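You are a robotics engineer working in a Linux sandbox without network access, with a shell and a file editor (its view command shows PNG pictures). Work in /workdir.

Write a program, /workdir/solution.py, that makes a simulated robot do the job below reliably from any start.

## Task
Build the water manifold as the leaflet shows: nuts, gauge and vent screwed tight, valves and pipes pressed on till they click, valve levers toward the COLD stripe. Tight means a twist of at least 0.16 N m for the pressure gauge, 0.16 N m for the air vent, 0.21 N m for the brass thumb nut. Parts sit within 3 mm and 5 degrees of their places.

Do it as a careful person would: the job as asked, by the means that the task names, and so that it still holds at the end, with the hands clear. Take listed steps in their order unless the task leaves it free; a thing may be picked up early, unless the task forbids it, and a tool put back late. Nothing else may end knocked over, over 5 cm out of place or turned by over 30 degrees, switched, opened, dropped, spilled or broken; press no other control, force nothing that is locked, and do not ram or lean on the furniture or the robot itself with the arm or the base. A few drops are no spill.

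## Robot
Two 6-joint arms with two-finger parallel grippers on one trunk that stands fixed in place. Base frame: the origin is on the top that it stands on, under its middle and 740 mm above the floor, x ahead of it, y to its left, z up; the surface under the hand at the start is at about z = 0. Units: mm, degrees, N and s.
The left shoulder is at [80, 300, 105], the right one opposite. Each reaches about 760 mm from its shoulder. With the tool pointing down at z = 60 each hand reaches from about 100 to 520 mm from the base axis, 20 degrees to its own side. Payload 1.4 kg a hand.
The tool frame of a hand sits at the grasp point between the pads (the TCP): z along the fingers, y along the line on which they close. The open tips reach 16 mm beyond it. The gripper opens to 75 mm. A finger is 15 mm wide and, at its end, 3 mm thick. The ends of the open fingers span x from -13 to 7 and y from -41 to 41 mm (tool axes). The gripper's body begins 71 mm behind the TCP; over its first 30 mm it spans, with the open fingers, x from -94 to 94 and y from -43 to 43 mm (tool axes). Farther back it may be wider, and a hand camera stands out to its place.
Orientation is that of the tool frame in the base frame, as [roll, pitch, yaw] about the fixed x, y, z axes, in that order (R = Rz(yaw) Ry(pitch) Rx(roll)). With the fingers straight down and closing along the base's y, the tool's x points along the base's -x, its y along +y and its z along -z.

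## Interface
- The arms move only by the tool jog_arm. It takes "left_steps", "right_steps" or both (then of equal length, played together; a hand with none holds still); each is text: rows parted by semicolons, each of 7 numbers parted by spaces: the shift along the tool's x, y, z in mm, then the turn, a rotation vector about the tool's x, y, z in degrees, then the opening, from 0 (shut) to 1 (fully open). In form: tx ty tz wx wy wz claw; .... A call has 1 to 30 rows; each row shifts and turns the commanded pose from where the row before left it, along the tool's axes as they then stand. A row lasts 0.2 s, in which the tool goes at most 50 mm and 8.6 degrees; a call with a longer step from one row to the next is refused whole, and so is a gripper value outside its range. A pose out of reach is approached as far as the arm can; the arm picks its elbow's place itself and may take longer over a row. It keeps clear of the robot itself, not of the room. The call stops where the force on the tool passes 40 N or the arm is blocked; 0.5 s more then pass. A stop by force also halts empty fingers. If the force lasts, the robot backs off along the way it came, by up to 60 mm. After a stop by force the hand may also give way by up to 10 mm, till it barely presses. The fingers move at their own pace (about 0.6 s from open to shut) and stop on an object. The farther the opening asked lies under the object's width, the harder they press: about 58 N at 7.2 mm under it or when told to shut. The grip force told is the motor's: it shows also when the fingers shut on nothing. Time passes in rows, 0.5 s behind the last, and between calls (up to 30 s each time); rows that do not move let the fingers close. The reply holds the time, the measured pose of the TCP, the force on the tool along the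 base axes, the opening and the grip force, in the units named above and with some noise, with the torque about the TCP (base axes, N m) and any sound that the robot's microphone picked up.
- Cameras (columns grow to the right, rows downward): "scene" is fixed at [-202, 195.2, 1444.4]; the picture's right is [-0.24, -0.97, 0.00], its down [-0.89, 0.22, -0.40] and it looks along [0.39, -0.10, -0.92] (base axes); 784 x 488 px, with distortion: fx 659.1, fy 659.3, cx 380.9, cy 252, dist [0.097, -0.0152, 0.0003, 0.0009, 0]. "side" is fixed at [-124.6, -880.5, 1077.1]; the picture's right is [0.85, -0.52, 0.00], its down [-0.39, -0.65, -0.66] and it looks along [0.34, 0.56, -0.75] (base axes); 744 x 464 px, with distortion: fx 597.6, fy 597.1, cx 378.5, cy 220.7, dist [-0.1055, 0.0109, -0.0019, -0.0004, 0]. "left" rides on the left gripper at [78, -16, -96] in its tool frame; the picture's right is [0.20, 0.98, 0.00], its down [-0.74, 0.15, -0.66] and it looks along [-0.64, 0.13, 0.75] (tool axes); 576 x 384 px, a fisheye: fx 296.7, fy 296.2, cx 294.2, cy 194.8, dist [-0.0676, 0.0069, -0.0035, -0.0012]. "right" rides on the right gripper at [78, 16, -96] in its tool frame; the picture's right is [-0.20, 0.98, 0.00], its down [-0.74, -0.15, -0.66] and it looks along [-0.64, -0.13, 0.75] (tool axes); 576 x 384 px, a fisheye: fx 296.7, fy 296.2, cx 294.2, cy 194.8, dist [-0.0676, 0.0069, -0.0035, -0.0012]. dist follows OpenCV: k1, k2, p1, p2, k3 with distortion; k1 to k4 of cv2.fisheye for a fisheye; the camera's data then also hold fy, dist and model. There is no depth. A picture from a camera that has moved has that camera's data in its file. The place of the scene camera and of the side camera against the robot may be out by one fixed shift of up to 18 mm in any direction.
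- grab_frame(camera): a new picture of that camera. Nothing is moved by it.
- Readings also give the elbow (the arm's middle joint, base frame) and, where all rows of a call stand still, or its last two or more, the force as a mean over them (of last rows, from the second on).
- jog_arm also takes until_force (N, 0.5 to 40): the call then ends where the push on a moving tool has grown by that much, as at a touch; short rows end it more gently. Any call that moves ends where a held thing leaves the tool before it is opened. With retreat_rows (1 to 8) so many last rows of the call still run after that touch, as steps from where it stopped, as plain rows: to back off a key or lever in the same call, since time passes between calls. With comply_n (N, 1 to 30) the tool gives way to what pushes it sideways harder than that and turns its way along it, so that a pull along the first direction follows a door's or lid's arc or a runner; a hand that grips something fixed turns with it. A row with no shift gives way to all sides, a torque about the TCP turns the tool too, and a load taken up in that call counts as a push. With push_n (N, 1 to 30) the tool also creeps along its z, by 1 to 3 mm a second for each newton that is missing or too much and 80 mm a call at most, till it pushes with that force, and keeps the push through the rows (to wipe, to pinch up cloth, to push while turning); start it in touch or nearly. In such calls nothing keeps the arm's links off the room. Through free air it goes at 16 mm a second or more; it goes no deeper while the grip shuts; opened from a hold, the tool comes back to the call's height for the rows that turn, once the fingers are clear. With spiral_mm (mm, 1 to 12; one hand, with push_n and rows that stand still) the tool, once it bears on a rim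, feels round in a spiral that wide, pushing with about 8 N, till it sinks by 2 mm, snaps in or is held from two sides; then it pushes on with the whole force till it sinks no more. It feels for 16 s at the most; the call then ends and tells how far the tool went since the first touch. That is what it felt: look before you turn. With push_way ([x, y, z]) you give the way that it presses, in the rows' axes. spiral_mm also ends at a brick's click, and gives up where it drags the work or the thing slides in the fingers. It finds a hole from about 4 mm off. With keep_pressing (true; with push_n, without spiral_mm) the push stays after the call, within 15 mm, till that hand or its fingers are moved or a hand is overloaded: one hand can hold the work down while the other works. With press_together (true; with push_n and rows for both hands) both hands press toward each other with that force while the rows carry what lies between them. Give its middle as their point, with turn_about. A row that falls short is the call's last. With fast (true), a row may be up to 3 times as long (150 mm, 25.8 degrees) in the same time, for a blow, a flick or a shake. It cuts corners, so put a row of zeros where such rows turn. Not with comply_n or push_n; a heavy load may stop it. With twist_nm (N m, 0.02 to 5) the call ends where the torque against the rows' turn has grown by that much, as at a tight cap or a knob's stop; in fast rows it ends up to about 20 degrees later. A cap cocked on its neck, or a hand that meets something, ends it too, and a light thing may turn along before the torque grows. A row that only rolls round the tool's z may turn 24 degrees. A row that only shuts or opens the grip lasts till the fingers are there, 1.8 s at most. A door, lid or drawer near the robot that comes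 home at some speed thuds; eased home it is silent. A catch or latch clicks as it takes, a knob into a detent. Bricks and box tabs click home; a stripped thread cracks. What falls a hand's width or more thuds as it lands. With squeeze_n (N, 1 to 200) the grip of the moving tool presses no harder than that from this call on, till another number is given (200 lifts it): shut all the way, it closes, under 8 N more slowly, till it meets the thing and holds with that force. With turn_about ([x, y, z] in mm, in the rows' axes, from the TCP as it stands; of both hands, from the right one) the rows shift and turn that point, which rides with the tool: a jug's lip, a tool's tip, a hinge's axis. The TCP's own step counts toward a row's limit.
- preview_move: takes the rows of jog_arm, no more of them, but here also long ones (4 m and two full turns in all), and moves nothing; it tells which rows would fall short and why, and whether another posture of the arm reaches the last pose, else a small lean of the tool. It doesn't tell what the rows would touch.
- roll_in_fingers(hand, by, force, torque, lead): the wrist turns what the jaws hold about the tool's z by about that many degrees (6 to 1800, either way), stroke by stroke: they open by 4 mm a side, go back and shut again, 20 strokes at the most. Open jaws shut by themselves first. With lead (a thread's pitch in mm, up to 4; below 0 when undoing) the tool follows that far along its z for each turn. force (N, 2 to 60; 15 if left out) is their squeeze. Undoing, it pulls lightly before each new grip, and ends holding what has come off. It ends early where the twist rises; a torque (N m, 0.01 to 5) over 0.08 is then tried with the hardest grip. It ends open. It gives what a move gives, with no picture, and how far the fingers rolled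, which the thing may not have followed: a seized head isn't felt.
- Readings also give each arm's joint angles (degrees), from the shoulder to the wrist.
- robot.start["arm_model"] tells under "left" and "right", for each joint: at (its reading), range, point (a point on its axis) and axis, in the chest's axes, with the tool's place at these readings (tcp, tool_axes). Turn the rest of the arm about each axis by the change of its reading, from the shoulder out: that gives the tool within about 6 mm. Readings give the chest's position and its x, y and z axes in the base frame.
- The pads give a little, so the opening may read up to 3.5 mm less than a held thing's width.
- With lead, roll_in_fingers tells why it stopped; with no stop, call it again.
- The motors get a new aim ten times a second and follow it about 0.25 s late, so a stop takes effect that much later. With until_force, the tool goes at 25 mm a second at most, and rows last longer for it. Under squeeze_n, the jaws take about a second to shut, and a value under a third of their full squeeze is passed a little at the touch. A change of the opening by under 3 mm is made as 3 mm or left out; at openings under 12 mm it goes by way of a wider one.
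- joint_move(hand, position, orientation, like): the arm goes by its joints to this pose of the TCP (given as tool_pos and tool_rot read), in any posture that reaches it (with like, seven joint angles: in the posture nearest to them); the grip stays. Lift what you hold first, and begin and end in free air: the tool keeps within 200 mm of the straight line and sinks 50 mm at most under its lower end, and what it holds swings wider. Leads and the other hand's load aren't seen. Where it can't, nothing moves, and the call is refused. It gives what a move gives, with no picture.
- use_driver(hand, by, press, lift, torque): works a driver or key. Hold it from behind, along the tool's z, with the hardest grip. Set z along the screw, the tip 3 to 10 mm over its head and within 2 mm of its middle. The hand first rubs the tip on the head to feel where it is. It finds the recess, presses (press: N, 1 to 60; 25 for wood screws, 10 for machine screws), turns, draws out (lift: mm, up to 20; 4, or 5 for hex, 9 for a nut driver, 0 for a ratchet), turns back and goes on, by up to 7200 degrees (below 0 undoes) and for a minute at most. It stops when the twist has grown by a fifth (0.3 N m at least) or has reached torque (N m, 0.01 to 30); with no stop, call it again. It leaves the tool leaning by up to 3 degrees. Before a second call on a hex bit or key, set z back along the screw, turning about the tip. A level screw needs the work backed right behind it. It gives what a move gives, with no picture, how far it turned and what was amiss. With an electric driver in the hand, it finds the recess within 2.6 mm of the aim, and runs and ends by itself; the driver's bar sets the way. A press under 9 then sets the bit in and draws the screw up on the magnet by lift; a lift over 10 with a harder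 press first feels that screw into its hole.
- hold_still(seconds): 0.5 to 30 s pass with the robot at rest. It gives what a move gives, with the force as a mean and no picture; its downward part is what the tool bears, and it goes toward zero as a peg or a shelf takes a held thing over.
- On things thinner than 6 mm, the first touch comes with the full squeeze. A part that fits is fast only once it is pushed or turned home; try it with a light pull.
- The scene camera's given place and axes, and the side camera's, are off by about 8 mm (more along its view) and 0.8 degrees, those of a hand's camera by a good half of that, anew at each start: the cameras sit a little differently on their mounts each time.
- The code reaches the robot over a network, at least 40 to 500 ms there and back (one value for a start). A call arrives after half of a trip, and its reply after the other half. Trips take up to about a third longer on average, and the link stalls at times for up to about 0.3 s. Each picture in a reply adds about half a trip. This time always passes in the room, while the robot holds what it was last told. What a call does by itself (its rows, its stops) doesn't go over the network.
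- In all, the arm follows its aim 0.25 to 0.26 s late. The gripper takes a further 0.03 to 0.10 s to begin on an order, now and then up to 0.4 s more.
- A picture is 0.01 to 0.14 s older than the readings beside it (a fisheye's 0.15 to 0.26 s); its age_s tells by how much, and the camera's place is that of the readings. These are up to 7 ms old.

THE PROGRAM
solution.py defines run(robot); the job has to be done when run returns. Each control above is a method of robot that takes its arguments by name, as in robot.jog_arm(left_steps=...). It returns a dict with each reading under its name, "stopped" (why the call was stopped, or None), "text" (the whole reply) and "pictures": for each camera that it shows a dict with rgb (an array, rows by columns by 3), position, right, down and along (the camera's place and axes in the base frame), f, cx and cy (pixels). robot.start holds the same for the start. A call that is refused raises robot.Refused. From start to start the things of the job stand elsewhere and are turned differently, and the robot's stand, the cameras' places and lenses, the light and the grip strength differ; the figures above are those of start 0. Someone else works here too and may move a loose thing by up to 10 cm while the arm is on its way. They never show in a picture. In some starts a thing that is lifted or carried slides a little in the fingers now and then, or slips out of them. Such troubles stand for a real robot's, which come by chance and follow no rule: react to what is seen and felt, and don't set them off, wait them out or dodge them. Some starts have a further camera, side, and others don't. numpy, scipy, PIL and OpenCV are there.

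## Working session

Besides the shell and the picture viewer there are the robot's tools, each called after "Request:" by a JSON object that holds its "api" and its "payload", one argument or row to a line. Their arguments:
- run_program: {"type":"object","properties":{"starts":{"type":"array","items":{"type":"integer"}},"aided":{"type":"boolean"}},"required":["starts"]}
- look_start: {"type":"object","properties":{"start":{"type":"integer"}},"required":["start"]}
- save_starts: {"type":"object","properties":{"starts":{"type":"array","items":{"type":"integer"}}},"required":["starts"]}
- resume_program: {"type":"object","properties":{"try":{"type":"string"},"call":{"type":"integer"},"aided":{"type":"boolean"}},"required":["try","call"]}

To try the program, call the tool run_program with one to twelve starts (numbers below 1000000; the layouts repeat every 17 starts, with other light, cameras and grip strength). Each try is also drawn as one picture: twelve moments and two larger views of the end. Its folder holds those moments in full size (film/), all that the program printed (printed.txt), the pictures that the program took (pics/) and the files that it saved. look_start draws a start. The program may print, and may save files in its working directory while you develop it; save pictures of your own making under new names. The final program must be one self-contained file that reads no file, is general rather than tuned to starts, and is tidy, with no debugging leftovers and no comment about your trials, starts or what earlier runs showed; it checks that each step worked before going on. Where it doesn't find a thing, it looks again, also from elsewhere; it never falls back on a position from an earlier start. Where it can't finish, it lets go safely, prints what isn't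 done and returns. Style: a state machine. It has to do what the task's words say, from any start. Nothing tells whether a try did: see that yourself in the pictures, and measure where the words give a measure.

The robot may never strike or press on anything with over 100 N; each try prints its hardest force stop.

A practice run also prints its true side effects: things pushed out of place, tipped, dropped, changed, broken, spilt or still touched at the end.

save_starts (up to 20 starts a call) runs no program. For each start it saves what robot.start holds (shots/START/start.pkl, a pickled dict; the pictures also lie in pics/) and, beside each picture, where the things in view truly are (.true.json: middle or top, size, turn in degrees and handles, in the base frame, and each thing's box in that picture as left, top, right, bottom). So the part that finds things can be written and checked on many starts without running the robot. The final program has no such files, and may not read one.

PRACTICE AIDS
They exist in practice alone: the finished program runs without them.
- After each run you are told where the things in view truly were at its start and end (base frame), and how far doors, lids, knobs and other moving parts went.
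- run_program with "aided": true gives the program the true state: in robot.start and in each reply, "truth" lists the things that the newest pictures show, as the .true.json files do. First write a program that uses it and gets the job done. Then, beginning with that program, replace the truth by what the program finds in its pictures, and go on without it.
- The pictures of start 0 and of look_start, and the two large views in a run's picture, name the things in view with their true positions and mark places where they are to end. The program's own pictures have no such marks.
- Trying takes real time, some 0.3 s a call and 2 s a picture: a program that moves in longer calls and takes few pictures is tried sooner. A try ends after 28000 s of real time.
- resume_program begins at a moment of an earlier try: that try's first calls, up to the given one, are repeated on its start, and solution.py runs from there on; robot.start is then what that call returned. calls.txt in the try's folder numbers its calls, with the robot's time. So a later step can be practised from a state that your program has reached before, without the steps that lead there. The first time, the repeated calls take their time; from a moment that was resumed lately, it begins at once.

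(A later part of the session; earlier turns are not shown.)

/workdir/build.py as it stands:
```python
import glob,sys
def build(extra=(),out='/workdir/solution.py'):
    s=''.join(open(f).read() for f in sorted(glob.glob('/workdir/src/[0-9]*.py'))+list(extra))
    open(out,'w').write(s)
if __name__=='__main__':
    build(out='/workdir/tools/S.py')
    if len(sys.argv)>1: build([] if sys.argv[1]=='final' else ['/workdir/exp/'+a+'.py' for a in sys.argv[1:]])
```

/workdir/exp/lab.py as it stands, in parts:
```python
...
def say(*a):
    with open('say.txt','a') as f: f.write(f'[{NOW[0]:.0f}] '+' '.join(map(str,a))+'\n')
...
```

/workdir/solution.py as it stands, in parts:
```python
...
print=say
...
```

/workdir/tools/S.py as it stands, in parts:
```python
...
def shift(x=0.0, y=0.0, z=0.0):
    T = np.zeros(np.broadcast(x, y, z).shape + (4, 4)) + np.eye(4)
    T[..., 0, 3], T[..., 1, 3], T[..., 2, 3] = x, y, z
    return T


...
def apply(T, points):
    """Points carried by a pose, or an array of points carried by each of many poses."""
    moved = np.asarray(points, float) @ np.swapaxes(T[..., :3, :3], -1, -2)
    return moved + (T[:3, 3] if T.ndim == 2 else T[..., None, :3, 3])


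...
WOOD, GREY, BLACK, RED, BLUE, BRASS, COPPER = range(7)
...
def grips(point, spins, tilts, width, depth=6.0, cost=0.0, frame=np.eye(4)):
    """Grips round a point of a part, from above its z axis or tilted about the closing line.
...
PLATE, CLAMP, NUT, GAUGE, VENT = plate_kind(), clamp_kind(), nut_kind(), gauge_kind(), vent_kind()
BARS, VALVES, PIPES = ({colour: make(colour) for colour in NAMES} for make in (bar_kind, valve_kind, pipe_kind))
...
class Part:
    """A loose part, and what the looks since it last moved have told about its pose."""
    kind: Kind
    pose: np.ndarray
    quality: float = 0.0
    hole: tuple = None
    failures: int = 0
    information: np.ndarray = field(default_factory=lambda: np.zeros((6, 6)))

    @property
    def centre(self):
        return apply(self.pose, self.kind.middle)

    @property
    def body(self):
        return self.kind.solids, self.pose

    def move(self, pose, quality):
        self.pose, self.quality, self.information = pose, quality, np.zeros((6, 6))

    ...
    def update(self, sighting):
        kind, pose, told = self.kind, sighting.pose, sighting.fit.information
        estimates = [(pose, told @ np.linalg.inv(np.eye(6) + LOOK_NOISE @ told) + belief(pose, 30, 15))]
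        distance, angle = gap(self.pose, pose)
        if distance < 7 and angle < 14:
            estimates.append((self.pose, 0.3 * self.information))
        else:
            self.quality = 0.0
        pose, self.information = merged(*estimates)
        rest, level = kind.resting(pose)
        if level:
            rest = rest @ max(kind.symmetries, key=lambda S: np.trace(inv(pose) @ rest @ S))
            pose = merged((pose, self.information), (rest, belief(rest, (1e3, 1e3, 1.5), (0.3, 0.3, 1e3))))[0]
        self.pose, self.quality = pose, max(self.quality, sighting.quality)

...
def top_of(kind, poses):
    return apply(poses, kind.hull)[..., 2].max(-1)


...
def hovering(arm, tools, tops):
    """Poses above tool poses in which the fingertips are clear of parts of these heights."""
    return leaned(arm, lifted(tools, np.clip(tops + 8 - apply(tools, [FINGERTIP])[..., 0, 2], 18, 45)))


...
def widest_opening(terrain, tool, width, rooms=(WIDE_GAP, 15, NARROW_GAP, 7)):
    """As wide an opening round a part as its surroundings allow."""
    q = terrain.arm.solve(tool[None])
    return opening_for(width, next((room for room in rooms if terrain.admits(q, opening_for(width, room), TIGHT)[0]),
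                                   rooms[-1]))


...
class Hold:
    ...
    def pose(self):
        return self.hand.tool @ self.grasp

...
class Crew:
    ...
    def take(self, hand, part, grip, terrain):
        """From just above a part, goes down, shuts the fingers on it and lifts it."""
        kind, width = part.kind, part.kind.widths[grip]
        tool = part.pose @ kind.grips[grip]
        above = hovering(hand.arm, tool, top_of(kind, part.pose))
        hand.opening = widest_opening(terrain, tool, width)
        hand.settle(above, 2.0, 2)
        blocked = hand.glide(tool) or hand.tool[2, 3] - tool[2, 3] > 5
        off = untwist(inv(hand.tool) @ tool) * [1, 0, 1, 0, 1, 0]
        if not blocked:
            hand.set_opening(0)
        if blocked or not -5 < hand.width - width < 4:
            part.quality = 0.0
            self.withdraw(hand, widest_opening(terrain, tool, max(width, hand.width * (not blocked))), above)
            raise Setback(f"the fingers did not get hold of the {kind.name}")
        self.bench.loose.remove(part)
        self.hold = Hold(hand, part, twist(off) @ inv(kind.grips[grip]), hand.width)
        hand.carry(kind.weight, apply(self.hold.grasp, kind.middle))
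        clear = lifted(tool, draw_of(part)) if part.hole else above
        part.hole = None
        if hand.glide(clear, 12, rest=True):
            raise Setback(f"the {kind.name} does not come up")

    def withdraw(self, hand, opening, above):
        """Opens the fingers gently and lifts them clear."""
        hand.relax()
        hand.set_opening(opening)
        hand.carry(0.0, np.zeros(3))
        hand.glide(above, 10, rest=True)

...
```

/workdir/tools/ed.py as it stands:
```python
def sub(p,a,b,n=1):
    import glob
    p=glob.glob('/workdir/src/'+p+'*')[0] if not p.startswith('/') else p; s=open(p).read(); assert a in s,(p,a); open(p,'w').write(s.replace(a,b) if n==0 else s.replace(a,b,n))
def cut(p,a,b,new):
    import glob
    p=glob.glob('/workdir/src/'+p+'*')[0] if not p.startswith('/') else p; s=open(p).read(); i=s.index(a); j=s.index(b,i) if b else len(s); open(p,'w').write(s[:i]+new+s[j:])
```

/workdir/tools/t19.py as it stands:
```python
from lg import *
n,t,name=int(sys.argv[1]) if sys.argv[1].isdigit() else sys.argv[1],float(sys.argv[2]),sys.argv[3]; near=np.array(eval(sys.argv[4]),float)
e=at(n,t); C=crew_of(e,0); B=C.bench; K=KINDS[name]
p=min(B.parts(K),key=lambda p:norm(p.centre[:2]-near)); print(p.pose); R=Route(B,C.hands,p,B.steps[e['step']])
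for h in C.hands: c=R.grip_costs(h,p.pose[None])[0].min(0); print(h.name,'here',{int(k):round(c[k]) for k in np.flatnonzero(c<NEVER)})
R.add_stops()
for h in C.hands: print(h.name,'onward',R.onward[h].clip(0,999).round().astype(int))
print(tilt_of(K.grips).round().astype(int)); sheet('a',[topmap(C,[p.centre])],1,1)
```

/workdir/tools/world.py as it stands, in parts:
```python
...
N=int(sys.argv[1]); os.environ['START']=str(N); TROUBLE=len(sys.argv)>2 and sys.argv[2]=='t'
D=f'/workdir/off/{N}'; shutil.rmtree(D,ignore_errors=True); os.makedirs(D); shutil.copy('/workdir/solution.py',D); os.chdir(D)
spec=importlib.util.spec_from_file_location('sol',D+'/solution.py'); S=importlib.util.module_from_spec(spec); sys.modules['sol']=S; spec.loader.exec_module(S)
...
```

```bash
cd /workdir && python - <<'E'
import sys; sys.path.insert(0,'tools')
from ed import *
sub('08','''    """A loose part, and what the looks since it last moved have told about its pose."""''','''    """A loose part, and what the looks since it last moved have told about its pose.

    Where the last look had it sunk into the table, it is the arm that is off by as much.
    """''')
sub('08',"    failures: int = 0\n    information","    failures: int = 0\n    sunk: float = 0.0\n    information")
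sub('08',"self.pose, self.quality, self.information = pose, quality, np.zeros((6, 6))","self.pose, self.quality, self.sunk, self.information = pose, quality, 0.0, np.zeros((6, 6))")
sub('08',"        self.pose, self.quality = pose, max(self.quality, sighting.quality)","        self.sunk = max(0.0, -apply(pose, kind.hull)[:, 2].min())\n        self.pose, self.quality = shift(z=self.sunk) @ pose, max(self.quality, sighting.quality)")
sub('10',"""        tool = part.pose @ kind.grips[grip]
        above = hovering(hand.arm, tool, top_of(kind, part.pose))
        hand.opening = widest_opening(terrain, tool, width)
""","""        planned = part.pose @ kind.grips[grip]
        tool, above = shift(z=-part.sunk) @ planned, hovering(hand.arm, planned, top_of(kind, part.pose))
        hand.opening = widest_opening(terrain, planned, width)
""")
sub('10',"self.withdraw(hand, widest_opening(terrain, tool, max(","self.withdraw(hand, widest_opening(terrain, planned, max(")
E
python - <<'E'
import sys; sys.path.insert(0,'/workdir/tools')
from S import *
for k in [CLAMP,NUT,GAUGE,VENT,VALVES[RED],BARS[RED],PIPES[RED]]: print(k.name,[round(apply(r,k.hull)[:,2].min(),1) for r in k.rests])
E
cat > /workdir/tools/all.sh <<'E'
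#!/bin/bash
# all.sh JOBS FLAG starts...   (runs the program as built with 'lab' only)
j=$1; f=$2; shift 2; cd /workdir/tools; mkdir -p ../off; cat ../src/[0-9]*.py ../exp/lab.py > ../off/prog.py
printf '%s\n' "$@" | xargs -P $j -I{} sh -c "PROG=/workdir/off/prog.py nice -n 19 timeout 3000 python world.py {} $f > ../off/{}.out 2>&1"
E
chmod +x tools/all.sh; sed -i "s#shutil.copy('/workdir/solution.py',D)#shutil.copy(os.environ.get('PROG','/workdir/solution.py'),D+'/solution.py')#" tools/world.py
python build.py lab b1; cd tools;  (timeout 500 python world.py 10 > ../off/10.out 2>&1 &) ; timeout 500 python world.py 13 | cut -c1-100; sleep 8;  for n in 13 10; do grep  -e '##' -e HIT -e strokes -e route -e STRIP -e 'stop at' -e FELL ../off/$n/say.txt | cut -c1-150| head -40; done
```

```text
clamp [np.float64(0.0), np.float64(0.0), np.float64(0.0), np.float64(0.0), np.float64(0.0), np.float64(0.0)]
nut [np.float64(0.1), np.float64(1.0)]
gauge [np.float64(0.0), np.float64(0.4), np.float64(0.2), np.float64(0.4)]
vent [np.float64(0.0), np.float64(0.2), np.float64(0.1), np.float64(2.2)]
red valve [np.float64(0.6), np.float64(0.2)]
red bar [np.float64(0.0), np.float64(-0.0), np.float64(0.0)]
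red pipe [np.float64(0.1), np.float64(0.2)]
[106]    route left grip 3 tilt 0 finish 0 onward 0
[137]    route left grip 10 tilt 0 finish 999 onward 16
[150]    stop at [110.0, 510.0, 0.0]
[163]    route left grip 3 tilt 0 finish 0 onward 0
[203]    route right grip 93 tilt 0 finish 999 onward 44
[221]    stop at [112.0, -570.0, 12.5]
[234]    route right grip 117 tilt 35 finish 88 onward 23
[252]    stop at [320.0, 170.0, 0.0]
[271]    route left grip 3 tilt 0 finish 1 onward 1
[306]    route right grip 61 tilt 0 finish 999 onward 44
[323]    stop at [155.8, -156.0, 12.5]
[336]    route right grip 117 tilt 35 finish 86 onward 23
[347]    stop at [320.0, 170.0, 0.0]
[364]    route left grip 3 tilt 0 finish 1 onward 1
[395]    route right grip 117 tilt 35 finish 86 onward 23
[414]    stop at [320.0, 170.0, 0.0]
[432]    route left grip 3 tilt 0 finish 1 onward 1
[465]    route right grip 122 tilt 0 finish 999 onward 45
[483]    stop at [114.2, -506.0, 12.5]
[501]    route right grip 117 tilt 35 finish 86 onward 23
[515]    stop at [320.0, 170.0, 0.0]
[532]    route left grip 3 tilt 0 finish 1 onward 1
[565]    route right grip 8 tilt 20 finish 3 onward 3
[601]    route right grip 8 tilt 20 finish 4 onward 4
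[631]    route right grip 7 tilt 10 finish 2 onward 2
[661]    route right grip 7 tilt 10 finish 3 onward 3
[105]    route left grip 59 tilt 0 finish 9 onward 9
[138]    route left grip 3 tilt 0 finish 999 onward 16
[151]    stop at [90.0, 630.0, 0.0]
[169]    route left grip 10 tilt 0 finish 0 onward 0
[204]    route left grip 47 tilt 0 finish 999 onward 82
[222]    stop at [100.0, 510.0, 8.0]
[244]    route left grip 4 tilt 0 finish 0 onward 0
[270]    route left grip 5 tilt 0 finish 0 onward 0
[305]    strokes left tilt 0 span 205.0
[459]    route right grip 30 tilt 50 finish 999 onward 44
[477]    stop at [182.0, -90.8, 20.0]
[494]    route right grip 23 tilt 35 finish 999 onward 21
[512]    stop at [140.0, 130.0, 0.0]
[526]    route left grip 12 tilt 0 finish 0 onward 0
[569]    strokes left tilt 0 span 205.0
[670]    STRIP TEST
[690]    route left grip 32 tilt 15 finish 999 onward 42
[703]    stop at [85.8, 54.0, 15.0]
[716]    route right grip 23 tilt 35 finish 38 onward 22
[734]    stop at [190.0, 90.0, 0.0]
[751]    route left grip 12 tilt 0 finish 1 onward 1
[786]    strokes left tilt 5 span 205.0
```

```bash
cd /workdir && (nohup tools/all.sh 1 n 1 2 3 4 5 6 7 8 9 10 11 12 13 14 15 16 0 > /dev/null 2>&1 &); sleep 2; tail -5 solution.py
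```

```text
                for _ in range(3):
                    gave,left=hand.wring(centre,torque)
                    if 'heard' in hand.reply['text'] or hand.reply['stopped']: return
                if left<.4*torque: return
    job.run()
```

Request:
{"api": "run_program", "payload": {
  "starts": [56,59,60,65,54,61,52,66,51,64,58,53],
  "aided": true
}}

```text
start 56: the program ran to its end; ended at 566 s after 234 calls; force stops 0; side effects: none; picture: runs/013_start56/film.png
truly, at the start (base frame, mm): manifold backplate middle [380.0, 117.0, 34.0], turned -66.0 degrees; red banded manifold bar middle [357.0, 349.0, 27.0], turned -1.0 degrees; blue banded manifold bar middle [399.0, 405.0, 27.0], turned 0.0 degrees; clamp bar middle [547.0, 468.0, 6.0], turned -65.0 degrees; clamp bar middle [102.0, 528.0, 6.0], turned -178.0 degrees; brass thumb nut middle [393.0, 588.0, 7.0], turned 146.0 degrees; brass thumb nut middle [209.0, 298.0, 7.0], turned -93.0 degrees; pressure gauge middle [552.0, -159.0, 18.0], turned -39.0 degrees; air vent middle [513.0, -289.0, 15.0], turned 38.0 degrees; red shutoff valve middle [629.0, -230.0, 11.0], turned -20.0 degrees; red shutoff valve middle [396.0, -402.0, 11.0], turned 81.0 degrees; red shutoff valve middle [312.0, -396.0, 11.0], turned 36.0 degrees; blue shutoff valve middle [319.0, -116.0, 11.0], turned -122.0 degrees; blue shutoff valve middle [285.0, -294.0, 11.0], turned -120.0 degrees; blue shutoff valve middle [282.0, -195.0, 11.0], turned 136.0 degrees; red pipe tail middle [439.0, -145.0, 48.0], turned -90.0 degrees
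truly, at the end (base frame, mm): manifold backplate middle [380.0, 117.0, 34.0], turned -66.0 degrees; red banded manifold bar middle [419.0, 123.0, 41.0], turned -66.0 degrees; blue banded manifold bar middle [350.0, 95.0, 41.0], turned -66.0 degrees; clamp bar middle [329.0, 235.0, 49.0], turned -66.0 degrees; clamp bar middle [432.0, 0.0, 48.0], turned -66.0 degrees; brass thumb nut middle [393.0, 588.0, 7.0], turned 146.0 degrees; brass thumb nut middle [159.0, 127.0, 13.0], turned -10.0 degrees; pressure gauge middle [552.0, -159.0, 18.0], turned -39.0 degrees; air vent middle [513.0, -289.0, 15.0], turned 38.0 degrees; red shutoff valve middle [629.0, -230.0, 11.0], turned -20.0 degrees; red shutoff valve middle [396.0, -402.0, 11.0], turned 81.0 degrees; red shutoff valve middle [312.0, -396.0, 11.0], turned 36.0 degrees; blue shutoff valve middle [319.0, -116.0, 11.0], turned -122.0 degrees; blue shutoff valve middle [285.0, -294.0, 11.0], turned -120.0 degrees; blue shutoff valve middle [282.0, -195.0, 11.0], turned 136.0 degrees; red pipe tail middle [439.0, -145.0, 48.0], turned -90.0 degrees

start 59: the program ran to its end; ended at 829 s after 338 calls; force stops 0; side effects: none; picture: runs/013_start59/film.png
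truly, at the start (base frame, mm): manifold backplate middle [165.0, 30.0, 34.0], turned 92.0 degrees; red banded manifold bar middle [293.0, 245.0, 27.0], turned 175.0 degrees; blue banded manifold bar middle [399.0, 305.0, 27.0], turned 0.0 degrees; clamp bar middle [397.0, 497.0, 6.0], turned -92.0 degrees; clamp bar middle [451.0, 410.0, 11.0], turned 176.0 degrees; brass thumb nut middle [119.0, 397.0, 7.0], turned 58.0 degrees; brass thumb nut middle [481.0, 404.0, 7.0], turned -69.0 degrees; pressure gauge middle [544.0, -365.0, 18.0], turned 145.0 degrees; air vent middle [335.0, -427.0, 15.0], turned -39.0 degrees; red shutoff valve middle [295.0, -227.0, 11.0], turned 33.0 degrees; red shutoff valve middle [230.0, -424.0, 11.0], turned -119.0 degrees; red shutoff valve middle [207.0, -333.0, 11.0], turned 127.0 degrees; blue shutoff valve middle [584.0, -244.0, 11.0], turned 117.0 degrees; blue shutoff valve middle [393.0, -124.0, 11.0], turned 69.0 degrees; blue shutoff valve middle [632.0, -347.0, 11.0], turned 14.0 degrees; red pipe tail middle [439.0, -245.0, 48.0], turned -90.0 degrees
truly, at the end (base frame, mm): manifold backplate middle [166.0, 29.0, 34.0], turned 92.0 degrees; red banded manifold bar middle [128.0, 36.0, 41.0], turned 92.0 degrees; blue banded manifold bar middle [203.0, 39.0, 41.0], turned 92.0 degrees; clamp bar middle [161.0, 157.0, 48.0], turned -88.0 degrees; clamp bar middle [171.0, -98.0, 49.0], turned 91.0 degrees; brass thumb nut middle [161.0, 157.0, 61.0], turned 122.0 degrees; brass thumb nut middle [170.0, -99.0, 62.0], turned 97.0 degrees; pressure gauge middle [544.0, -365.0, 18.0], turned 145.0 degrees; air vent middle [335.0, -427.0, 15.0], turned -39.0 degrees; red shutoff valve middle [295.0, -227.0, 11.0],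 turned 33.0 degrees; red shutoff valve middle [230.0, -424.0, 11.0], turned -119.0 degrees; red shutoff valve middle [207.0, -333.0, 11.0], turned 127.0 degrees; blue shutoff valve middle [584.0, -244.0, 11.0], turned 117.0 degrees; blue shutoff valve middle [393.0, -124.0, 11.0], turned 69.0 degrees; blue shutoff valve middle [632.0, -347.0, 11.0], turned 14.0 degrees; red pipe tail middle [439.0, -245.0, 48.0], turned -90.0 degrees

start 60: the program ran to its end; ended at 833 s after 333 calls; force stops 0; side effects: none; picture: runs/013_start60/film.png
truly, at the start (base frame, mm): manifold backplate middle [272.0, 107.0, 34.0], turned 88.0 degrees; red banded manifold bar middle [165.0, 604.0, 27.0], turned 178.0 degrees; blue banded manifold bar middle [291.0, 347.0, 27.0], turned 8.0 degrees; clamp bar middle [296.0, 495.0, 22.0], turned -106.0 degrees; clamp bar middle [475.0, 528.0, 11.0], turned 90.0 degrees; brass thumb nut middle [439.0, 561.0, 7.0], turned 39.0 degrees; brass thumb nut middle [393.0, 416.0, 7.0], turned -86.0 degrees; pressure gauge middle [634.0, -102.0, 18.0], turned 161.0 degrees; air vent middle [105.0, -173.0, 15.0], turned -162.0 degrees; red shutoff valve middle [575.0, -217.0, 11.0], turned 64.0 degrees; red shutoff valve middle [166.0, -186.0, 11.0], turned -109.0 degrees; red shutoff valve middle [407.0, 156.0, 11.0], turned -160.0 degrees; blue shutoff valve middle [425.0, 1.0, 11.0], turned 176.0 degrees; blue shutoff valve middle [445.0, -75.0, 11.0], turned -70.0 degrees; blue shutoff valve middle [192.0, -285.0, 11.0], turned -105.0 degrees; red pipe tail middle [439.0, -145.0, 48.0], turned -90.0 degrees
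truly, at the end (base frame, mm): manifold backplate middle [274.0, 105.0, 34.0], turned 88.0 degrees; red banded manifold bar middle [237.0, 115.0, 41.0], turned 88.0 degrees; blue banded manifold bar middle [312.0, 112.0, 41.0], turned 88.0 degrees; clamp bar middle [278.0, 233.0, 48.0], turned -93.0 degrees; clamp bar middle [269.0, -24.0, 48.0], turned -92.0 degrees; brass thumb nut middle [269.0, -23.0, 62.0], turned -78.0 degrees; brass thumb nut middle [279.0, 233.0, 61.0], turned -115.0 degrees; pressure gauge middle [634.0, -102.0, 18.0], turned 161.0 degrees; air vent middle [105.0, -173.0, 15.0], turned -162.0 degrees; red shutoff valve middle [575.0, -217.0, 11.0], turned 64.0 degrees; red shutoff valve middle [166.0, -186.0, 11.0], turned -109.0 degrees; red shutoff valve middle [407.0, 156.0, 11.0], turned -160.0 degrees; blue shutoff valve middle [425.0, 1.0, 11.0], turned 176.0 degrees; blue shutoff valve middle [445.0, -75.0, 11.0], turned -70.0 degrees; blue shutoff valve middle [192.0, -285.0, 11.0], turned -105.0 degrees; red pipe tail middle [439.0, -145.0, 48.0], turned -90.0 degrees

start 65: the program ran to its end; ended at 917 s after 348 calls; force stops 0; side effects: none; picture: runs/013_start65/film.png
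truly, at the start (base frame, mm): manifold backplate middle [298.0, -16.0, 34.0], turned 2.0 degrees; red banded manifold bar middle [327.0, 134.0, 27.0], turned 172.0 degrees; blue banded manifold bar middle [385.0, 212.0, 27.0], turned 0.0 degrees; clamp bar middle [272.0, 404.0, 6.0], turned 48.0 degrees; clamp bar middle [478.0, 384.0, 18.0], turned 109.0 degrees; brass thumb nut middle [678.0, 146.0, 7.0], turned 107.0 degrees; brass thumb nut middle [453.0, 377.0, 7.0], turned -4.0 degrees; pressure gauge middle [510.0, -458.0, 18.0], turned 108.0 degrees; air vent middle [470.0, -600.0, 15.0], turned -118.0 degrees; red shutoff valve middle [210.0, -314.0, 11.0], turned 25.0 degrees; red shutoff valve middle [229.0, -625.0, 11.0], turned -155.0 degrees; red shutoff valve middle [626.0, -496.0, 11.0], turned -150.0 degrees; blue shutoff valve middle [74.0, -486.0, 11.0], turned 99.0 degrees; blue shutoff valve middle [200.0, -203.0, 11.0], turned -37.0 degrees; blue shutoff valve middle [135.0, -361.0, 11.0], turned 175.0 degrees; red pipe tail middle [373.0, -242.0, 48.0], turned -81.0 degrees
truly, at the end (base frame, mm): manifold backplate middle [267.0, -16.0, 34.0], turned -1.0 degrees; red banded manifold bar middle [276.0, 22.0, 41.0], turned -1.0 degrees; blue banded manifold bar middle [275.0, -53.0, 41.0], turned -1.0 degrees; clamp bar middle [395.0, -18.0, 48.0], turned -1.0 degrees; clamp bar middle [139.0, -15.0, 48.0], turned -1.0 degrees; brass thumb nut middle [395.0, -17.0, 61.0], turned -74.0 degrees; brass thumb nut middle [139.0, -14.0, 61.0], turned -157.0 degrees; pressure gauge middle [510.0, -458.0, 18.0], turned 108.0 degrees; air vent middle [470.0, -600.0, 15.0], turned -118.0 degrees; red shutoff valve middle [210.0, -314.0, 11.0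], turned 25.0 degrees; red shutoff valve middle [229.0, -625.0, 11.0], turned -155.0 degrees; red shutoff valve middle [626.0, -496.0, 11.0], turned -150.0 degrees; blue shutoff valve middle [74.0, -486.0, 11.0], turned 99.0 degrees; blue shutoff valve middle [200.0, -203.0, 11.0], turned -37.0 degrees; blue shutoff valve middle [135.0, -361.0, 11.0], turned 175.0 degrees; red pipe tail middle [373.0, -242.0, 48.0], turned -81.0 degrees

start 54: the program ran to its end; ended at 448 s after 215 calls; force stops 0; side effects: none; picture: runs/013_start54/film.png
truly, at the start (base frame, mm): manifold backplate middle [320.0, -328.0, 34.0], turned 179.0 degrees; red banded manifold bar middle [196.0, -129.0, 27.0], turned 167.0 degrees; blue banded manifold bar middle [311.0, -22.0, 27.0], turned 6.0 degrees; clamp bar middle [402.0, 208.0, 16.0], turned -102.0 degrees; clamp bar middle [519.0, 133.0, 6.0], turned 157.0 degrees; brass thumb nut middle [218.0, 91.0, 7.0], turned -115.0 degrees; brass thumb nut middle [367.0, 225.0, 7.0], turned 18.0 degrees; pressure gauge middle [462.0, -632.0, 26.0], turned -174.0 degrees; air vent middle [371.0, -466.0, 15.0], turned -74.0 degrees; red shutoff valve middle [415.0, -813.0, 11.0], turned 123.0 degrees; red shutoff valve middle [215.0, -478.0, 11.0], turned -24.0 degrees; red shutoff valve middle [560.0, -777.0, 11.0], turned -41.0 degrees; blue shutoff valve middle [188.0, -772.0, 11.0], turned -172.0 degrees; blue shutoff valve middle [173.0, -648.0, 11.0], turned -114.0 degrees; blue shutoff valve middle [601.0, -537.0, 11.0], turned 84.0 degrees; red pipe tail middle [418.0, -543.0, 48.0], turned -91.0 degrees
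truly, at the end (base frame, mm): manifold backplate middle [320.0, -328.0, 34.0], turned 179.0 degrees; red banded manifold bar middle [312.0, -365.0, 41.0], turned 179.0 degrees; blue banded manifold bar middle [312.0, -290.0, 41.0], turned 179.0 degrees; clamp bar middle [192.0, -327.0, 48.0], turned 180.0 degrees; clamp bar middle [519.0, 133.0, 6.0], turned 157.0 degrees; brass thumb nut middle [192.0, -326.0, 68.0], turned 139.0 degrees; brass thumb nut middle [367.0, 225.0, 7.0], turned 18.0 degrees; pressure gauge middle [462.0, -632.0, 26.0], turned -174.0 degrees; air vent middle [371.0, -466.0, 15.0], turned -74.0 degrees; red shutoff valve middle [415.0, -813.0, 11.0], turned 123.0 degrees; red shutoff valve middle [215.0, -478.0, 11.0], turned -24.0 degrees; red shutoff valve middle [560.0, -777.0, 11.0], turned -41.0 degrees; blue shutoff valve middle [188.0, -772.0, 11.0], turned -172.0 degrees; blue shutoff valve middle [173.0, -648.0, 11.0], turned -114.0 degrees; blue shutoff valve middle [601.0, -537.0, 11.0], turned 84.0 degrees; red pipe tail middle [418.0, -543.0, 48.0], turned -91.0 degrees

start 61: the program ran to its end; ended at 331 s after 129 calls; force stops 0; side effects: none; picture: runs/013_start61/film.png
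truly, at the start (base frame, mm): manifold backplate middle [278.0, 193.0, 34.0], turned 111.0 degrees; red banded manifold bar middle [463.0, 449.0, 27.0], turned 0.0 degrees; blue banded manifold bar middle [348.0, 515.0, 27.0], turned -3.0 degrees; clamp bar middle [500.0, 625.0, 6.0], turned 91.0 degrees; clamp bar middle [208.0, 704.0, 15.0], turned -103.0 degrees; brass thumb nut middle [236.0, 730.0, 7.0], turned 124.0 degrees; brass thumb nut middle [476.0, 365.0, 7.0], turned -15.0 degrees; pressure gauge middle [561.0, -106.0, 18.0], turned 44.0 degrees; air vent middle [472.0, 62.0, 15.0], turned -63.0 degrees; red shutoff valve middle [481.0, 195.0, 11.0], turned 5.0 degrees; red shutoff valve middle [296.0, -83.0, 11.0], turned -146.0 degrees; red shutoff valve middle [536.0, -180.0, 11.0], turned 161.0 degrees; blue shutoff valve middle [301.0, -313.0, 11.0], turned 101.0 degrees; blue shutoff valve middle [55.0, -144.0, 11.0], turned -49.0 degrees; blue shutoff valve middle [217.0, -254.0, 11.0], turned -7.0 degrees; red pipe tail middle [439.0, -45.0, 48.0], turned -90.0 degrees
truly, at the end (base frame, mm): manifold backplate middle [278.0, 193.0, 34.0], turned 111.0 degrees; red banded manifold bar middle [463.0, 449.0, 27.0], turned 0.0 degrees; blue banded manifold bar middle [310.0, 213.0, 41.0], turned 111.0 degrees; clamp bar middle [500.0, 625.0, 6.0], turned 91.0 degrees; clamp bar middle [208.0, 704.0, 15.0], turned -104.0 degrees; brass thumb nut middle [236.0, 730.0, 7.0], turned 124.0 degrees; brass thumb nut middle [476.0, 365.0, 7.0], turned -15.0 degrees; pressure gauge middle [561.0, -106.0, 18.0], turned 44.0 degrees; air vent middle [472.0, 62.0, 15.0], turned -63.0 degrees; red shutoff valve middle [481.0, 195.0, 11.0], turned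 5.0 degrees; red shutoff valve middle [296.0, -83.0, 11.0], turned -146.0 degrees; red shutoff valve middle [536.0, -180.0, 11.0], turned 161.0 degrees; blue shutoff valve middle [301.0, -313.0, 11.0], turned 101.0 degrees; blue shutoff valve middle [55.0, -144.0, 11.0], turned -49.0 degrees; blue shutoff valve middle [217.0, -254.0, 11.0], turned -7.0 degrees; red pipe tail middle [439.0, -45.0, 48.0], turned -90.0 degrees

start 52: the program ran to its end; ended at 892 s after 358 calls; force stops 0; side effects: none; picture: runs/013_start52/film.png
truly, at the start (base frame, mm): manifold backplate middle [301.0, 95.0, 34.0], turned -89.0 degrees; red banded manifold bar middle [435.0, 344.0, 27.0], turned -1.0 degrees; blue banded manifold bar middle [462.0, 414.0, 27.0], turned 0.0 degrees; clamp bar middle [422.0, 560.0, 17.0], turned 136.0 degrees; clamp bar middle [481.0, 234.0, 6.0], turned 163.0 degrees; brass thumb nut middle [301.0, 599.0, 7.0], turned -146.0 degrees; brass thumb nut middle [653.0, 512.0, 7.0], turned 95.0 degrees; pressure gauge middle [191.0, -301.0, 18.0], turned 116.0 degrees; air vent middle [485.0, -205.0, 23.0], turned 152.0 degrees; red shutoff valve middle [205.0, -146.0, 11.0], turned -115.0 degrees; red shutoff valve middle [138.0, 111.0, 11.0], turned 69.0 degrees; red shutoff valve middle [578.0, -236.0, 11.0], turned -101.0 degrees; blue shutoff valve middle [471.0, 63.0, 11.0], turned -53.0 degrees; blue shutoff valve middle [478.0, -73.0, 11.0], turned -90.0 degrees; blue shutoff valve middle [504.0, -4.0, 11.0], turned 95.0 degrees; red pipe tail middle [439.0, -145.0, 48.0], turned -90.0 degrees
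truly, at the end (base frame, mm): manifold backplate middle [301.0, 95.0, 34.0], turned -89.0 degrees; red banded manifold bar middle [338.0, 86.0, 41.0], turned -89.0 degrees; blue banded manifold bar middle [264.0, 84.0, 41.0], turned -89.0 degrees; clamp bar middle [422.0, 560.0, 17.0], turned 136.0 degrees; clamp bar middle [304.0, -34.0, 48.0], turned 91.0 degrees; brass thumb nut middle [303.0, -33.0, 61.0], turned -66.0 degrees; brass thumb nut middle [653.0, 512.0, 7.0], turned 95.0 degrees; pressure gauge middle [265.0, 9.0, 66.0], turned -9.0 degrees; air vent middle [485.0, -205.0, 23.0], turned 152.0 degrees; red shutoff valve middle [205.0, -146.0, 11.0], turned -115.0 degrees; red shutoff valve middle [138.0, 111.0, 11.0], turned 69.0 degrees; red shutoff valve middle [578.0, -236.0, 11.0], turned -101.0 degrees; blue shutoff valve middle [471.0, 63.0, 11.0], turned -53.0 degrees; blue shutoff valve middle [478.0, -73.0, 11.0], turned -90.0 degrees; blue shutoff valve middle [504.0, -4.0, 11.0], turned 95.0 degrees; red pipe tail middle [439.0, -145.0, 48.0], turned -90.0 degrees

start 66: the program ran to its end; ended at 819 s after 319 calls; force stops 0; side effects: none; picture: runs/013_start66/film.png
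truly, at the start (base frame, mm): manifold backplate middle [325.0, 50.0, 34.0], turned -90.0 degrees; red banded manifold bar middle [344.0, 280.0, 27.0], turned 0.0 degrees; blue banded manifold bar middle [337.0, 334.0, 27.0], turned 2.0 degrees; clamp bar middle [569.0, 451.0, 6.0], turned -124.0 degrees; clamp bar middle [271.0, 561.0, 6.0], turned 108.0 degrees; brass thumb nut middle [459.0, 210.0, 7.0], turned -53.0 degrees; brass thumb nut middle [455.0, 132.0, 7.0], turned 22.0 degrees; pressure gauge middle [294.0, -351.0, 18.0], turned -26.0 degrees; air vent middle [512.0, -345.0, 19.0], turned 22.0 degrees; red shutoff valve middle [498.0, -57.0, 11.0], turned 6.0 degrees; red shutoff valve middle [117.0, -122.0, 11.0], turned -115.0 degrees; red shutoff valve middle [580.0, -225.0, 11.0], turned 156.0 degrees; blue shutoff valve middle [184.0, -22.0, 11.0], turned 91.0 degrees; blue shutoff valve middle [214.0, -282.0, 11.0], turned 175.0 degrees; blue shutoff valve middle [237.0, -167.0, 11.0], turned -178.0 degrees; red pipe tail middle [444.0, -179.0, 48.0], turned -88.0 degrees
truly, at the end (base frame, mm): manifold backplate middle [325.0, 50.0, 34.0], turned -90.0 degrees; red banded manifold bar middle [363.0, 40.0, 41.0], turned -90.0 degrees; blue banded manifold bar middle [288.0, 41.0, 41.0], turned -90.0 degrees; clamp bar middle [569.0, 451.0, 6.0], turned -124.0 degrees; clamp bar middle [326.0, -79.0, 48.0], turned 89.0 degrees; brass thumb nut middle [325.0, -78.0, 61.0], turned -55.0 degrees; brass thumb nut middle [455.0, 132.0, 7.0], turned 22.0 degrees; pressure gauge middle [287.0, -34.0, 66.0], turned -114.0 degrees; air vent middle [303.0, -248.0, 28.0], turned -101.0 degrees; red shutoff valve middle [498.0, -57.0, 11.0],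 turned 6.0 degrees; red shutoff valve middle [117.0, -122.0, 11.0], turned -115.0 degrees; red shutoff valve middle [580.0, -225.0, 11.0], turned 156.0 degrees; blue shutoff valve middle [184.0, -22.0, 11.0], turned 91.0 degrees; blue shutoff valve middle [214.0, -282.0, 11.0], turned 175.0 degrees; blue shutoff valve middle [237.0, -167.0, 11.0], turned -178.0 degrees; red pipe tail middle [444.0, -179.0, 48.0], turned -88.0 degrees

start 51: the program ran to its end; ended at 825 s after 386 calls; force stops 4, the hardest at 45 N; side effects: none; picture: runs/013_start51/film.png
truly, at the start (base frame, mm): manifold backplate middle [319.0, 36.0, 34.0], turned -92.0 degrees; red banded manifold bar middle [351.0, 292.0, 27.0], turned 1.0 degrees; blue banded manifold bar middle [465.0, 353.0, 27.0], turned -3.0 degrees; clamp bar middle [350.0, 573.0, 10.0], turned -142.0 degrees; clamp bar middle [462.0, 120.0, 6.0], turned -22.0 degrees; brass thumb nut middle [609.0, 419.0, 7.0], turned -86.0 degrees; brass thumb nut middle [497.0, 91.0, 7.0], turned 31.0 degrees; pressure gauge middle [318.0, -234.0, 18.0], turned -51.0 degrees; air vent middle [337.0, -370.0, 15.0], turned 118.0 degrees; red shutoff valve middle [484.0, 1.0, 11.0], turned 99.0 degrees; red shutoff valve middle [498.0, -78.0, 11.0], turned 36.0 degrees; red shutoff valve middle [543.0, -433.0, 11.0], turned 8.0 degrees; blue shutoff valve middle [246.0, -237.0, 11.0], turned 174.0 degrees; blue shutoff valve middle [137.0, -49.0, 11.0], turned -108.0 degrees; blue shutoff valve middle [254.0, -477.0, 11.0], turned 13.0 degrees; red pipe tail middle [439.0, -195.0, 48.0], turned -90.0 degrees
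truly, at the end (base frame, mm): manifold backplate middle [319.0, 36.0, 34.0], turned -92.0 degrees; red banded manifold bar middle [356.0, 27.0, 41.0], turned -92.0 degrees; blue banded manifold bar middle [282.0, 30.0, 41.0], turned -92.0 degrees; clamp bar middle [350.0, 573.0, 10.0], turned -142.0 degrees; clamp bar middle [462.0, 120.0, 6.0], turned -22.0 degrees; brass thumb nut middle [609.0, 419.0, 7.0], turned -86.0 degrees; brass thumb nut middle [497.0, 91.0, 7.0], turned 31.0 degrees; pressure gauge middle [318.0, -234.0, 18.0], turned -51.0 degrees; air vent middle [337.0, -370.0, 15.0], turned 118.0 degrees; red shutoff valve middle [186.0, 207.0, 11.0], turned 85.0 degrees; red shutoff valve middle [353.0, 120.0, 76.0], turned -91.0 degrees; red shutoff valve middle [274.0, 309.0, 28.0], turned 90.0 degrees; blue shutoff valve middle [246.0, -237.0, 11.0], turned 174.0 degrees; blue shutoff valve middle [137.0, -49.0, 11.0], turned -108.0 degrees; blue shutoff valve middle [254.0, -477.0, 11.0], turned 13.0 degrees; red pipe tail middle [439.0, -195.0, 48.0], turned -90.0 degrees

start 64: the program ran to its end; ended at 827 s after 400 calls; force stops 0; side effects: none; picture: runs/013_start64/film.png
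truly, at the start (base frame, mm): manifold backplate middle [235.0, 14.0, 34.0], turned -52.0 degrees; red banded manifold bar middle [427.0, 252.0, 27.0], turned -3.0 degrees; blue banded manifold bar middle [427.0, 318.0, 27.0], turned -2.0 degrees; clamp bar middle [440.0, 472.0, 6.0], turned -108.0 degrees; clamp bar middle [311.0, 501.0, 15.0], turned -40.0 degrees; brass thumb nut middle [579.0, 417.0, 7.0], turned -70.0 degrees; brass thumb nut middle [461.0, 184.0, 7.0], turned 148.0 degrees; pressure gauge middle [193.0, -268.0, 18.0], turned -92.0 degrees; air vent middle [569.0, -257.0, 15.0], turned 75.0 degrees; red shutoff valve middle [259.0, -336.0, 11.0], turned -82.0 degrees; red shutoff valve middle [592.0, -510.0, 11.0], turned -65.0 degrees; red shutoff valve middle [458.0, -98.0, 11.0], turned 177.0 degrees; blue shutoff valve middle [490.0, 36.0, 11.0], turned 115.0 degrees; blue shutoff valve middle [213.0, -455.0, 11.0], turned -53.0 degrees; blue shutoff valve middle [278.0, -219.0, 11.0], turned -65.0 degrees; red pipe tail middle [399.0, -227.0, 48.0], turned -80.0 degrees
truly, at the end (base frame, mm): manifold backplate middle [235.0, 14.0, 34.0], turned -52.0 degrees; red banded manifold bar middle [270.0, 30.0, 41.0], turned -52.0 degrees; blue banded manifold bar middle [210.0, -16.0, 41.0], turned -52.0 degrees; clamp bar middle [440.0, 472.0, 6.0], turned -108.0 degrees; clamp bar middle [311.0, 501.0, 15.0], turned -40.0 degrees; brass thumb nut middle [579.0, 417.0, 7.0], turned -70.0 degrees; brass thumb nut middle [461.0, 184.0, 7.0], turned 148.0 degrees; pressure gauge middle [193.0, -268.0, 18.0], turned -92.0 degrees; air vent middle [569.0, -257.0, 15.0], turned 75.0 degrees; red shutoff valve middle [243.0, 54.0, 76.0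], turned -48.0 degrees; red shutoff valve middle [592.0, -510.0, 11.0], turned -65.0 degrees; red shutoff valve middle [208.0, 99.0, 76.0], turned -52.0 degrees; blue shutoff valve middle [490.0, 36.0, 11.0], turned 115.0 degrees; blue shutoff valve middle [183.0, 9.0, 76.0], turned -52.0 degrees; blue shutoff valve middle [148.0, 53.0, 76.0], turned -51.0 degrees; red pipe tail middle [247.0, 58.0, 123.0], turned -12.0 degrees

start 58: the program ran to its end; ended at 756 s after 336 calls; force stops 2, the hardest at 46 N; side effects: mf hot valve1 is still touched; picture: runs/013_start58/film.png
truly, at the start (base frame, mm): manifold backplate middle [335.0, -190.0, 34.0], turned -177.0 degrees; red banded manifold bar middle [261.0, 136.0, 27.0], turned 176.0 degrees; blue banded manifold bar middle [358.0, 209.0, 27.0], turned 1.0 degrees; clamp bar middle [399.0, 390.0, 6.0], turned 89.0 degrees; clamp bar middle [214.0, 274.0, 15.0], turned 67.0 degrees; brass thumb nut middle [429.0, 310.0, 7.0], turned 66.0 degrees; brass thumb nut middle [227.0, 50.0, 7.0], turned 173.0 degrees; pressure gauge middle [532.0, -364.0, 18.0], turned 24.0 degrees; air vent middle [473.0, -629.0, 15.0], turned -41.0 degrees; red shutoff valve middle [396.0, -676.0, 11.0], turned -172.0 degrees; red shutoff valve middle [656.0, -555.0, 11.0], turned 127.0 degrees; red shutoff valve middle [281.0, -579.0, 11.0], turned -176.0 degrees; blue shutoff valve middle [203.0, -34.0, 11.0], turned -142.0 degrees; blue shutoff valve middle [206.0, -432.0, 11.0], turned -19.0 degrees; blue shutoff valve middle [609.0, -365.0, 11.0], turned 48.0 degrees; red pipe tail middle [419.0, -355.0, 48.0], turned -87.0 degrees
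truly, at the end (base frame, mm): manifold backplate middle [335.0, -190.0, 34.0], turned -177.0 degrees; red banded manifold bar middle [328.0, -227.0, 41.0], turned -177.0 degrees; blue banded manifold bar middle [325.0, -153.0, 41.0], turned -177.0 degrees; clamp bar middle [399.0, 390.0, 6.0], turned 89.0 degrees; clamp bar middle [214.0, 274.0, 15.0], turned 67.0 degrees; brass thumb nut middle [429.0, 310.0, 7.0], turned 66.0 degrees; brass thumb nut middle [227.0, 50.0, 7.0], turned 173.0 degrees; pressure gauge middle [532.0, -364.0, 18.0], turned 24.0 degrees; air vent middle [398.0, -719.0, 15.0], turned -131.0 degrees; red shutoff valve middle [347.0, -288.0, 652.0], turned 79.0 degrees; red shutoff valve middle [656.0, -555.0, 11.0], turned 127.0 degrees; red shutoff valve middle [420.0, -216.0, 76.0], turned -176.0 degrees; blue shutoff valve middle [203.0, -34.0, 11.0], turned -142.0 degrees; blue shutoff valve middle [206.0, -432.0, 11.0], turned -19.0 degrees; blue shutoff valve middle [609.0, -365.0, 11.0], turned 48.0 degrees; red pipe tail middle [538.0, -465.0, 49.0], turned -118.0 degrees

start 53: the program ran to its end; ended at 596 s after 279 calls; force stops 2, the hardest at 44 N; side effects: none; picture: runs/013_start53/film.png
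truly, at the start (base frame, mm): manifold backplate middle [325.0, 50.0, 34.0], turned -90.0 degrees; red banded manifold bar middle [423.0, 296.0, 27.0], turned 0.0 degrees; blue banded manifold bar middle [445.0, 362.0, 27.0], turned -3.0 degrees; clamp bar middle [289.0, 609.0, 18.0], turned 88.0 degrees; clamp bar middle [173.0, 212.0, 6.0], turned -37.0 degrees; brass thumb nut middle [265.0, 616.0, 7.0], turned -153.0 degrees; brass thumb nut middle [466.0, 453.0, 7.0], turned -94.0 degrees; pressure gauge middle [260.0, -171.0, 18.0], turned -128.0 degrees; air vent middle [511.0, -207.0, 17.0], turned -11.0 degrees; red shutoff valve middle [131.0, 41.0, 11.0], turned -1.0 degrees; red shutoff valve middle [453.0, 73.0, 11.0], turned -141.0 degrees; red shutoff valve middle [306.0, -302.0, 11.0], turned 119.0 degrees; blue shutoff valve middle [505.0, -90.0, 11.0], turned -131.0 degrees; blue shutoff valve middle [331.0, -448.0, 11.0], turned 23.0 degrees; blue shutoff valve middle [152.0, -291.0, 11.0], turned 126.0 degrees; red pipe tail middle [439.0, -195.0, 48.0], turned -90.0 degrees
truly, at the end (base frame, mm): manifold backplate middle [325.0, 50.0, 34.0], turned -90.0 degrees; red banded manifold bar middle [362.0, 42.0, 41.0], turned -90.0 degrees; blue banded manifold bar middle [287.0, 42.0, 41.0], turned -90.0 degrees; clamp bar middle [289.0, 609.0, 18.0], turned 88.0 degrees; clamp bar middle [159.0, 192.0, 6.0], turned -38.0 degrees; brass thumb nut middle [265.0, 616.0, 7.0], turned -153.0 degrees; brass thumb nut middle [466.0, 453.0, 7.0], turned -94.0 degrees; pressure gauge middle [260.0, -171.0, 18.0], turned -128.0 degrees; air vent middle [511.0, -207.0, 17.0], turned -11.0 degrees; red shutoff valve middle [368.0, -67.0, 55.0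], turned -56.0 degrees; red shutoff valve middle [446.0, 77.0, 11.0], turned -142.0 degrees; red shutoff valve middle [357.0, 135.0, 76.0], turned -90.0 degrees; blue shutoff valve middle [505.0, -90.0, 11.0], turned -131.0 degrees; blue shutoff valve middle [331.0, -448.0, 11.0], turned 23.0 degrees; blue shutoff valve middle [152.0, -291.0, 11.0], turned 126.0 degrees; red pipe tail middle [439.0, -195.0, 48.0], turned -90.0 degrees
```

```bash
cd /workdir; cat off/*.out | grep RESULT | cut -c1-170; for n in 56 54 61 53 58 51; do echo "== $n"; grep -e '##' -e END -e ' ! ' runs/013_start$n/say.txt | cut -c1-150 | awk '{k=$0; sub(/^\[[0-9]*\]/,"",k); if(k!=p) print; p=k}' | head -24; done
```

```text
RESULT 0 robot 1750s calls 628 real 122s bad [] setbacks 0 hits 0 stops 12 torques [np.float64(0.36), np.float64(0.36), np.float64(0.3), np.float64(0.29)]
RESULT 1 robot 927s calls 299 real 85s bad ['vent:loose', 'red valve:loose', 'red valve:loose', 'red valve:loose', 'blue valve:loose', 'blue valve:loose', 'blue valve:loo
RESULT 10 robot 1775s calls 648 real 141s bad [] setbacks 0 hits 0 stops 14 torques [np.float64(0.37), np.float64(0.36), np.float64(0.28), np.float64(0.29)]
RESULT 11 robot 1645s calls 591 real 135s bad [] setbacks 0 hits 1 stops 10 torques [np.float64(0.38), np.float64(0.39), np.float64(0.25), np.float64(0.28)]
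RESULT 12 robot 805s calls 219 real 97s bad ['nut:loose', 'gauge:loose', 'vent:loose', 'red valve:loose', 'red valve:loose', 'red valve:loose', 'blue valve:loose', 'blue 
RESULT 13 robot 866s calls 264 real 80s bad ['vent:loose', 'red valve:loose', 'red valve:loose', 'red valve:loose', 'blue valve:loose', 'blue valve:loose', 'blue valve:lo
RESULT 14 robot 1851s calls 656 real 147s bad [] setbacks 2 hits 0 stops 12 torques [np.float64(0.38), np.float64(0.37), np.float64(0.3), np.float64(0.26)]
RESULT 15 robot 1752s calls 631 real 139s bad [] setbacks 0 hits 0 stops 14 torques [np.float64(0.39), np.float64(0.35), np.float64(0.25), np.float64(0.3)]
RESULT 16 robot 1636s calls 546 real 133s bad ['blue valve:loose', 'red pipe:loose', 'red pipe:loose', 'red pipe:loose', 'blue pipe:loose', 'blue pipe:loose', 'blue pipe:
RESULT 2 robot 963s calls 277 real 131s bad ['vent:loose', 'red valve:loose', 'red valve:loose', 'red valve:loose', 'blue valve:loose', 'blue valve:loose', 'blue valve:lo
RESULT 3 robot 1305s calls 433 real 203s bad ['red valve:loose', 'red valve:loose', 'blue valve:loose', 'blue valve:loose', 'blue valve:loose', 'red pipe:loose', 'red pip
RESULT 4 robot 1685s calls 606 real 176s bad [] setbacks 0 hits 0 stops 11 torques [np.float64(0.35), np.float64(0.39), np.float64(0.28), np.float64(0.28)]
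RESULT 5 robot 958s calls 290 real 103s bad ['nut:0.2', 'vent:loose', 'red valve:loose', 'red valve:loose', 'red valve:loose', 'blue valve:loose', 'blue valve:loose', 'bl
RESULT 6 robot 922s calls 274 real 87s bad ['vent:loose', 'red valve:loose', 'red valve:loose', 'red valve:loose', 'blue valve:loose', 'blue valve:loose', 'blue valve:loo
RESULT 7 robot 941s calls 286 real 88s bad ['vent:loose', 'red valve:loose', 'red valve:loose', 'red valve:loose', 'blue valve:loose', 'blue valve:loose', 'blue valve:loo
RESULT 8 robot 78s calls 32 real 15s bad ['red bar:loose', 'blue bar:loose', 'clamp:loose', 'clamp:loose', 'nut:loose', 'nut:loose', 'gauge:loose', 'vent:loose', 'red val
RESULT 9 robot 1725s calls 615 real 138s bad [] setbacks 0 hits 10 stops 13 torques [np.float64(0.35), np.float64(0.36), np.float64(0.27), np.float64(0.28)]
== 56
[412]   ## Setback the nut does not go onto its seat 
[426]   ## Setback the left arm does not reach 
[431]   ## Setback the left arm did not get there: it fell short 
[442]    ! ['go_above', 'go', 'follow'] stops so far: 1 | stopped in row 5 (left hand): the arm was blocked (hand on something outside); the commanded
[442]   ## Setback the left arm did not get there: stopped in row 5 (left hand): the arm was blocked (hand on something outside); the commanded pose i
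[450]   ## Setback the left arm did not get there: it fell short 
[566] END cpu 72 MB 204 pics 68
== 54
[314]   ## Setback the right arm did not get there: it fell short 
[405]   ## Setback the nut is not between the fingers 
[406]   ## Setback the right arm did not get there: it fell short 
[448] END cpu 69 MB 205 pics 55
== 61
[267]   ## Setback there is no way to grip the red bar 
[289]   ## Setback the red bar gets no nearer to its seat 
[292]   ## Setback there is no way to grip the red bar 
[316]   ## Setback the red bar gets no nearer to its seat 
[320]   ## Setback there is no way to grip the red bar 
[331] END cpu 75 MB 204 pics 54
== 53
[312]    ! ['press', 'bear_down', 'exert'] heard: snap
[440]    ! ['thumb', 'bear_down', 'exert'] stops so far: 1, the hardest at 44 N | stopped in row 4 (left hand): the force on the tool passed its limit
[458]    ! ['thumb', 'bear_down', 'exert'] stops so far: 2, the hardest at 44 N | stopped in row 4 (left hand): the force on the tool passed its limit
[468]   ## Setback the red valve is not on its seat 
[549]   ## Setback there is no place to put the red valve 
[596] END cpu 72 MB 204 pics 80
== 58
[365]    ! ['press', 'bear_down', 'exert'] heard: snap
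[471]    ! ['thumb', 'bear_down', 'exert'] stops so far: 1, the hardest at 46 N | stopped in row 4 (right hand): the force on the tool passed its limi
[487]    ! ['thumb', 'bear_down', 'exert'] stops so far: 2, the hardest at 46 N | stopped in row 4 (right hand): the force on the tool passed its limi
[496]   ## Setback the red valve is not on its seat 
[524]   ## Setback the red valve is not made out 
[682]   ## Setback the red valve gets no nearer to its seat 
[694]   ## Setback the red valve is not made out 
[756] END cpu 111 MB 205 pics 109
== 51
[369]    ! ['press', 'bear_down', 'exert'] heard: snap
[476]    ! ['thumb', 'bear_down', 'exert'] stops so far: 1, the hardest at 42 N | stopped in row 4 (left hand): the force on the tool passed its limit
[497]    ! ['thumb', 'bear_down', 'exert'] stops so far: 2, the hardest at 44 N | stopped in row 4 (left hand): the force on the tool passed its limit
[511]    ! ['thumb', 'bear_down', 'exert'] stops so far: 3, the hardest at 44 N | stopped in row 4 (left hand): the force on the tool passed its limit
[520]   ## Setback the red valve is not on its seat 
[561]   ## Setback the red valve is not made out 
[709]   ## Setback the red valve gets no nearer to its seat 
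[726]    ! ['pick', 'take', 'glide'] stops so far: 4, the hardest at 45 N | stopped in row 5 (left hand): the force on the tool passed its limit at 45
[730]   ## Setback the fingers did not get hold of the red valve 
[825] END cpu 111 MB 204 pics 107
```

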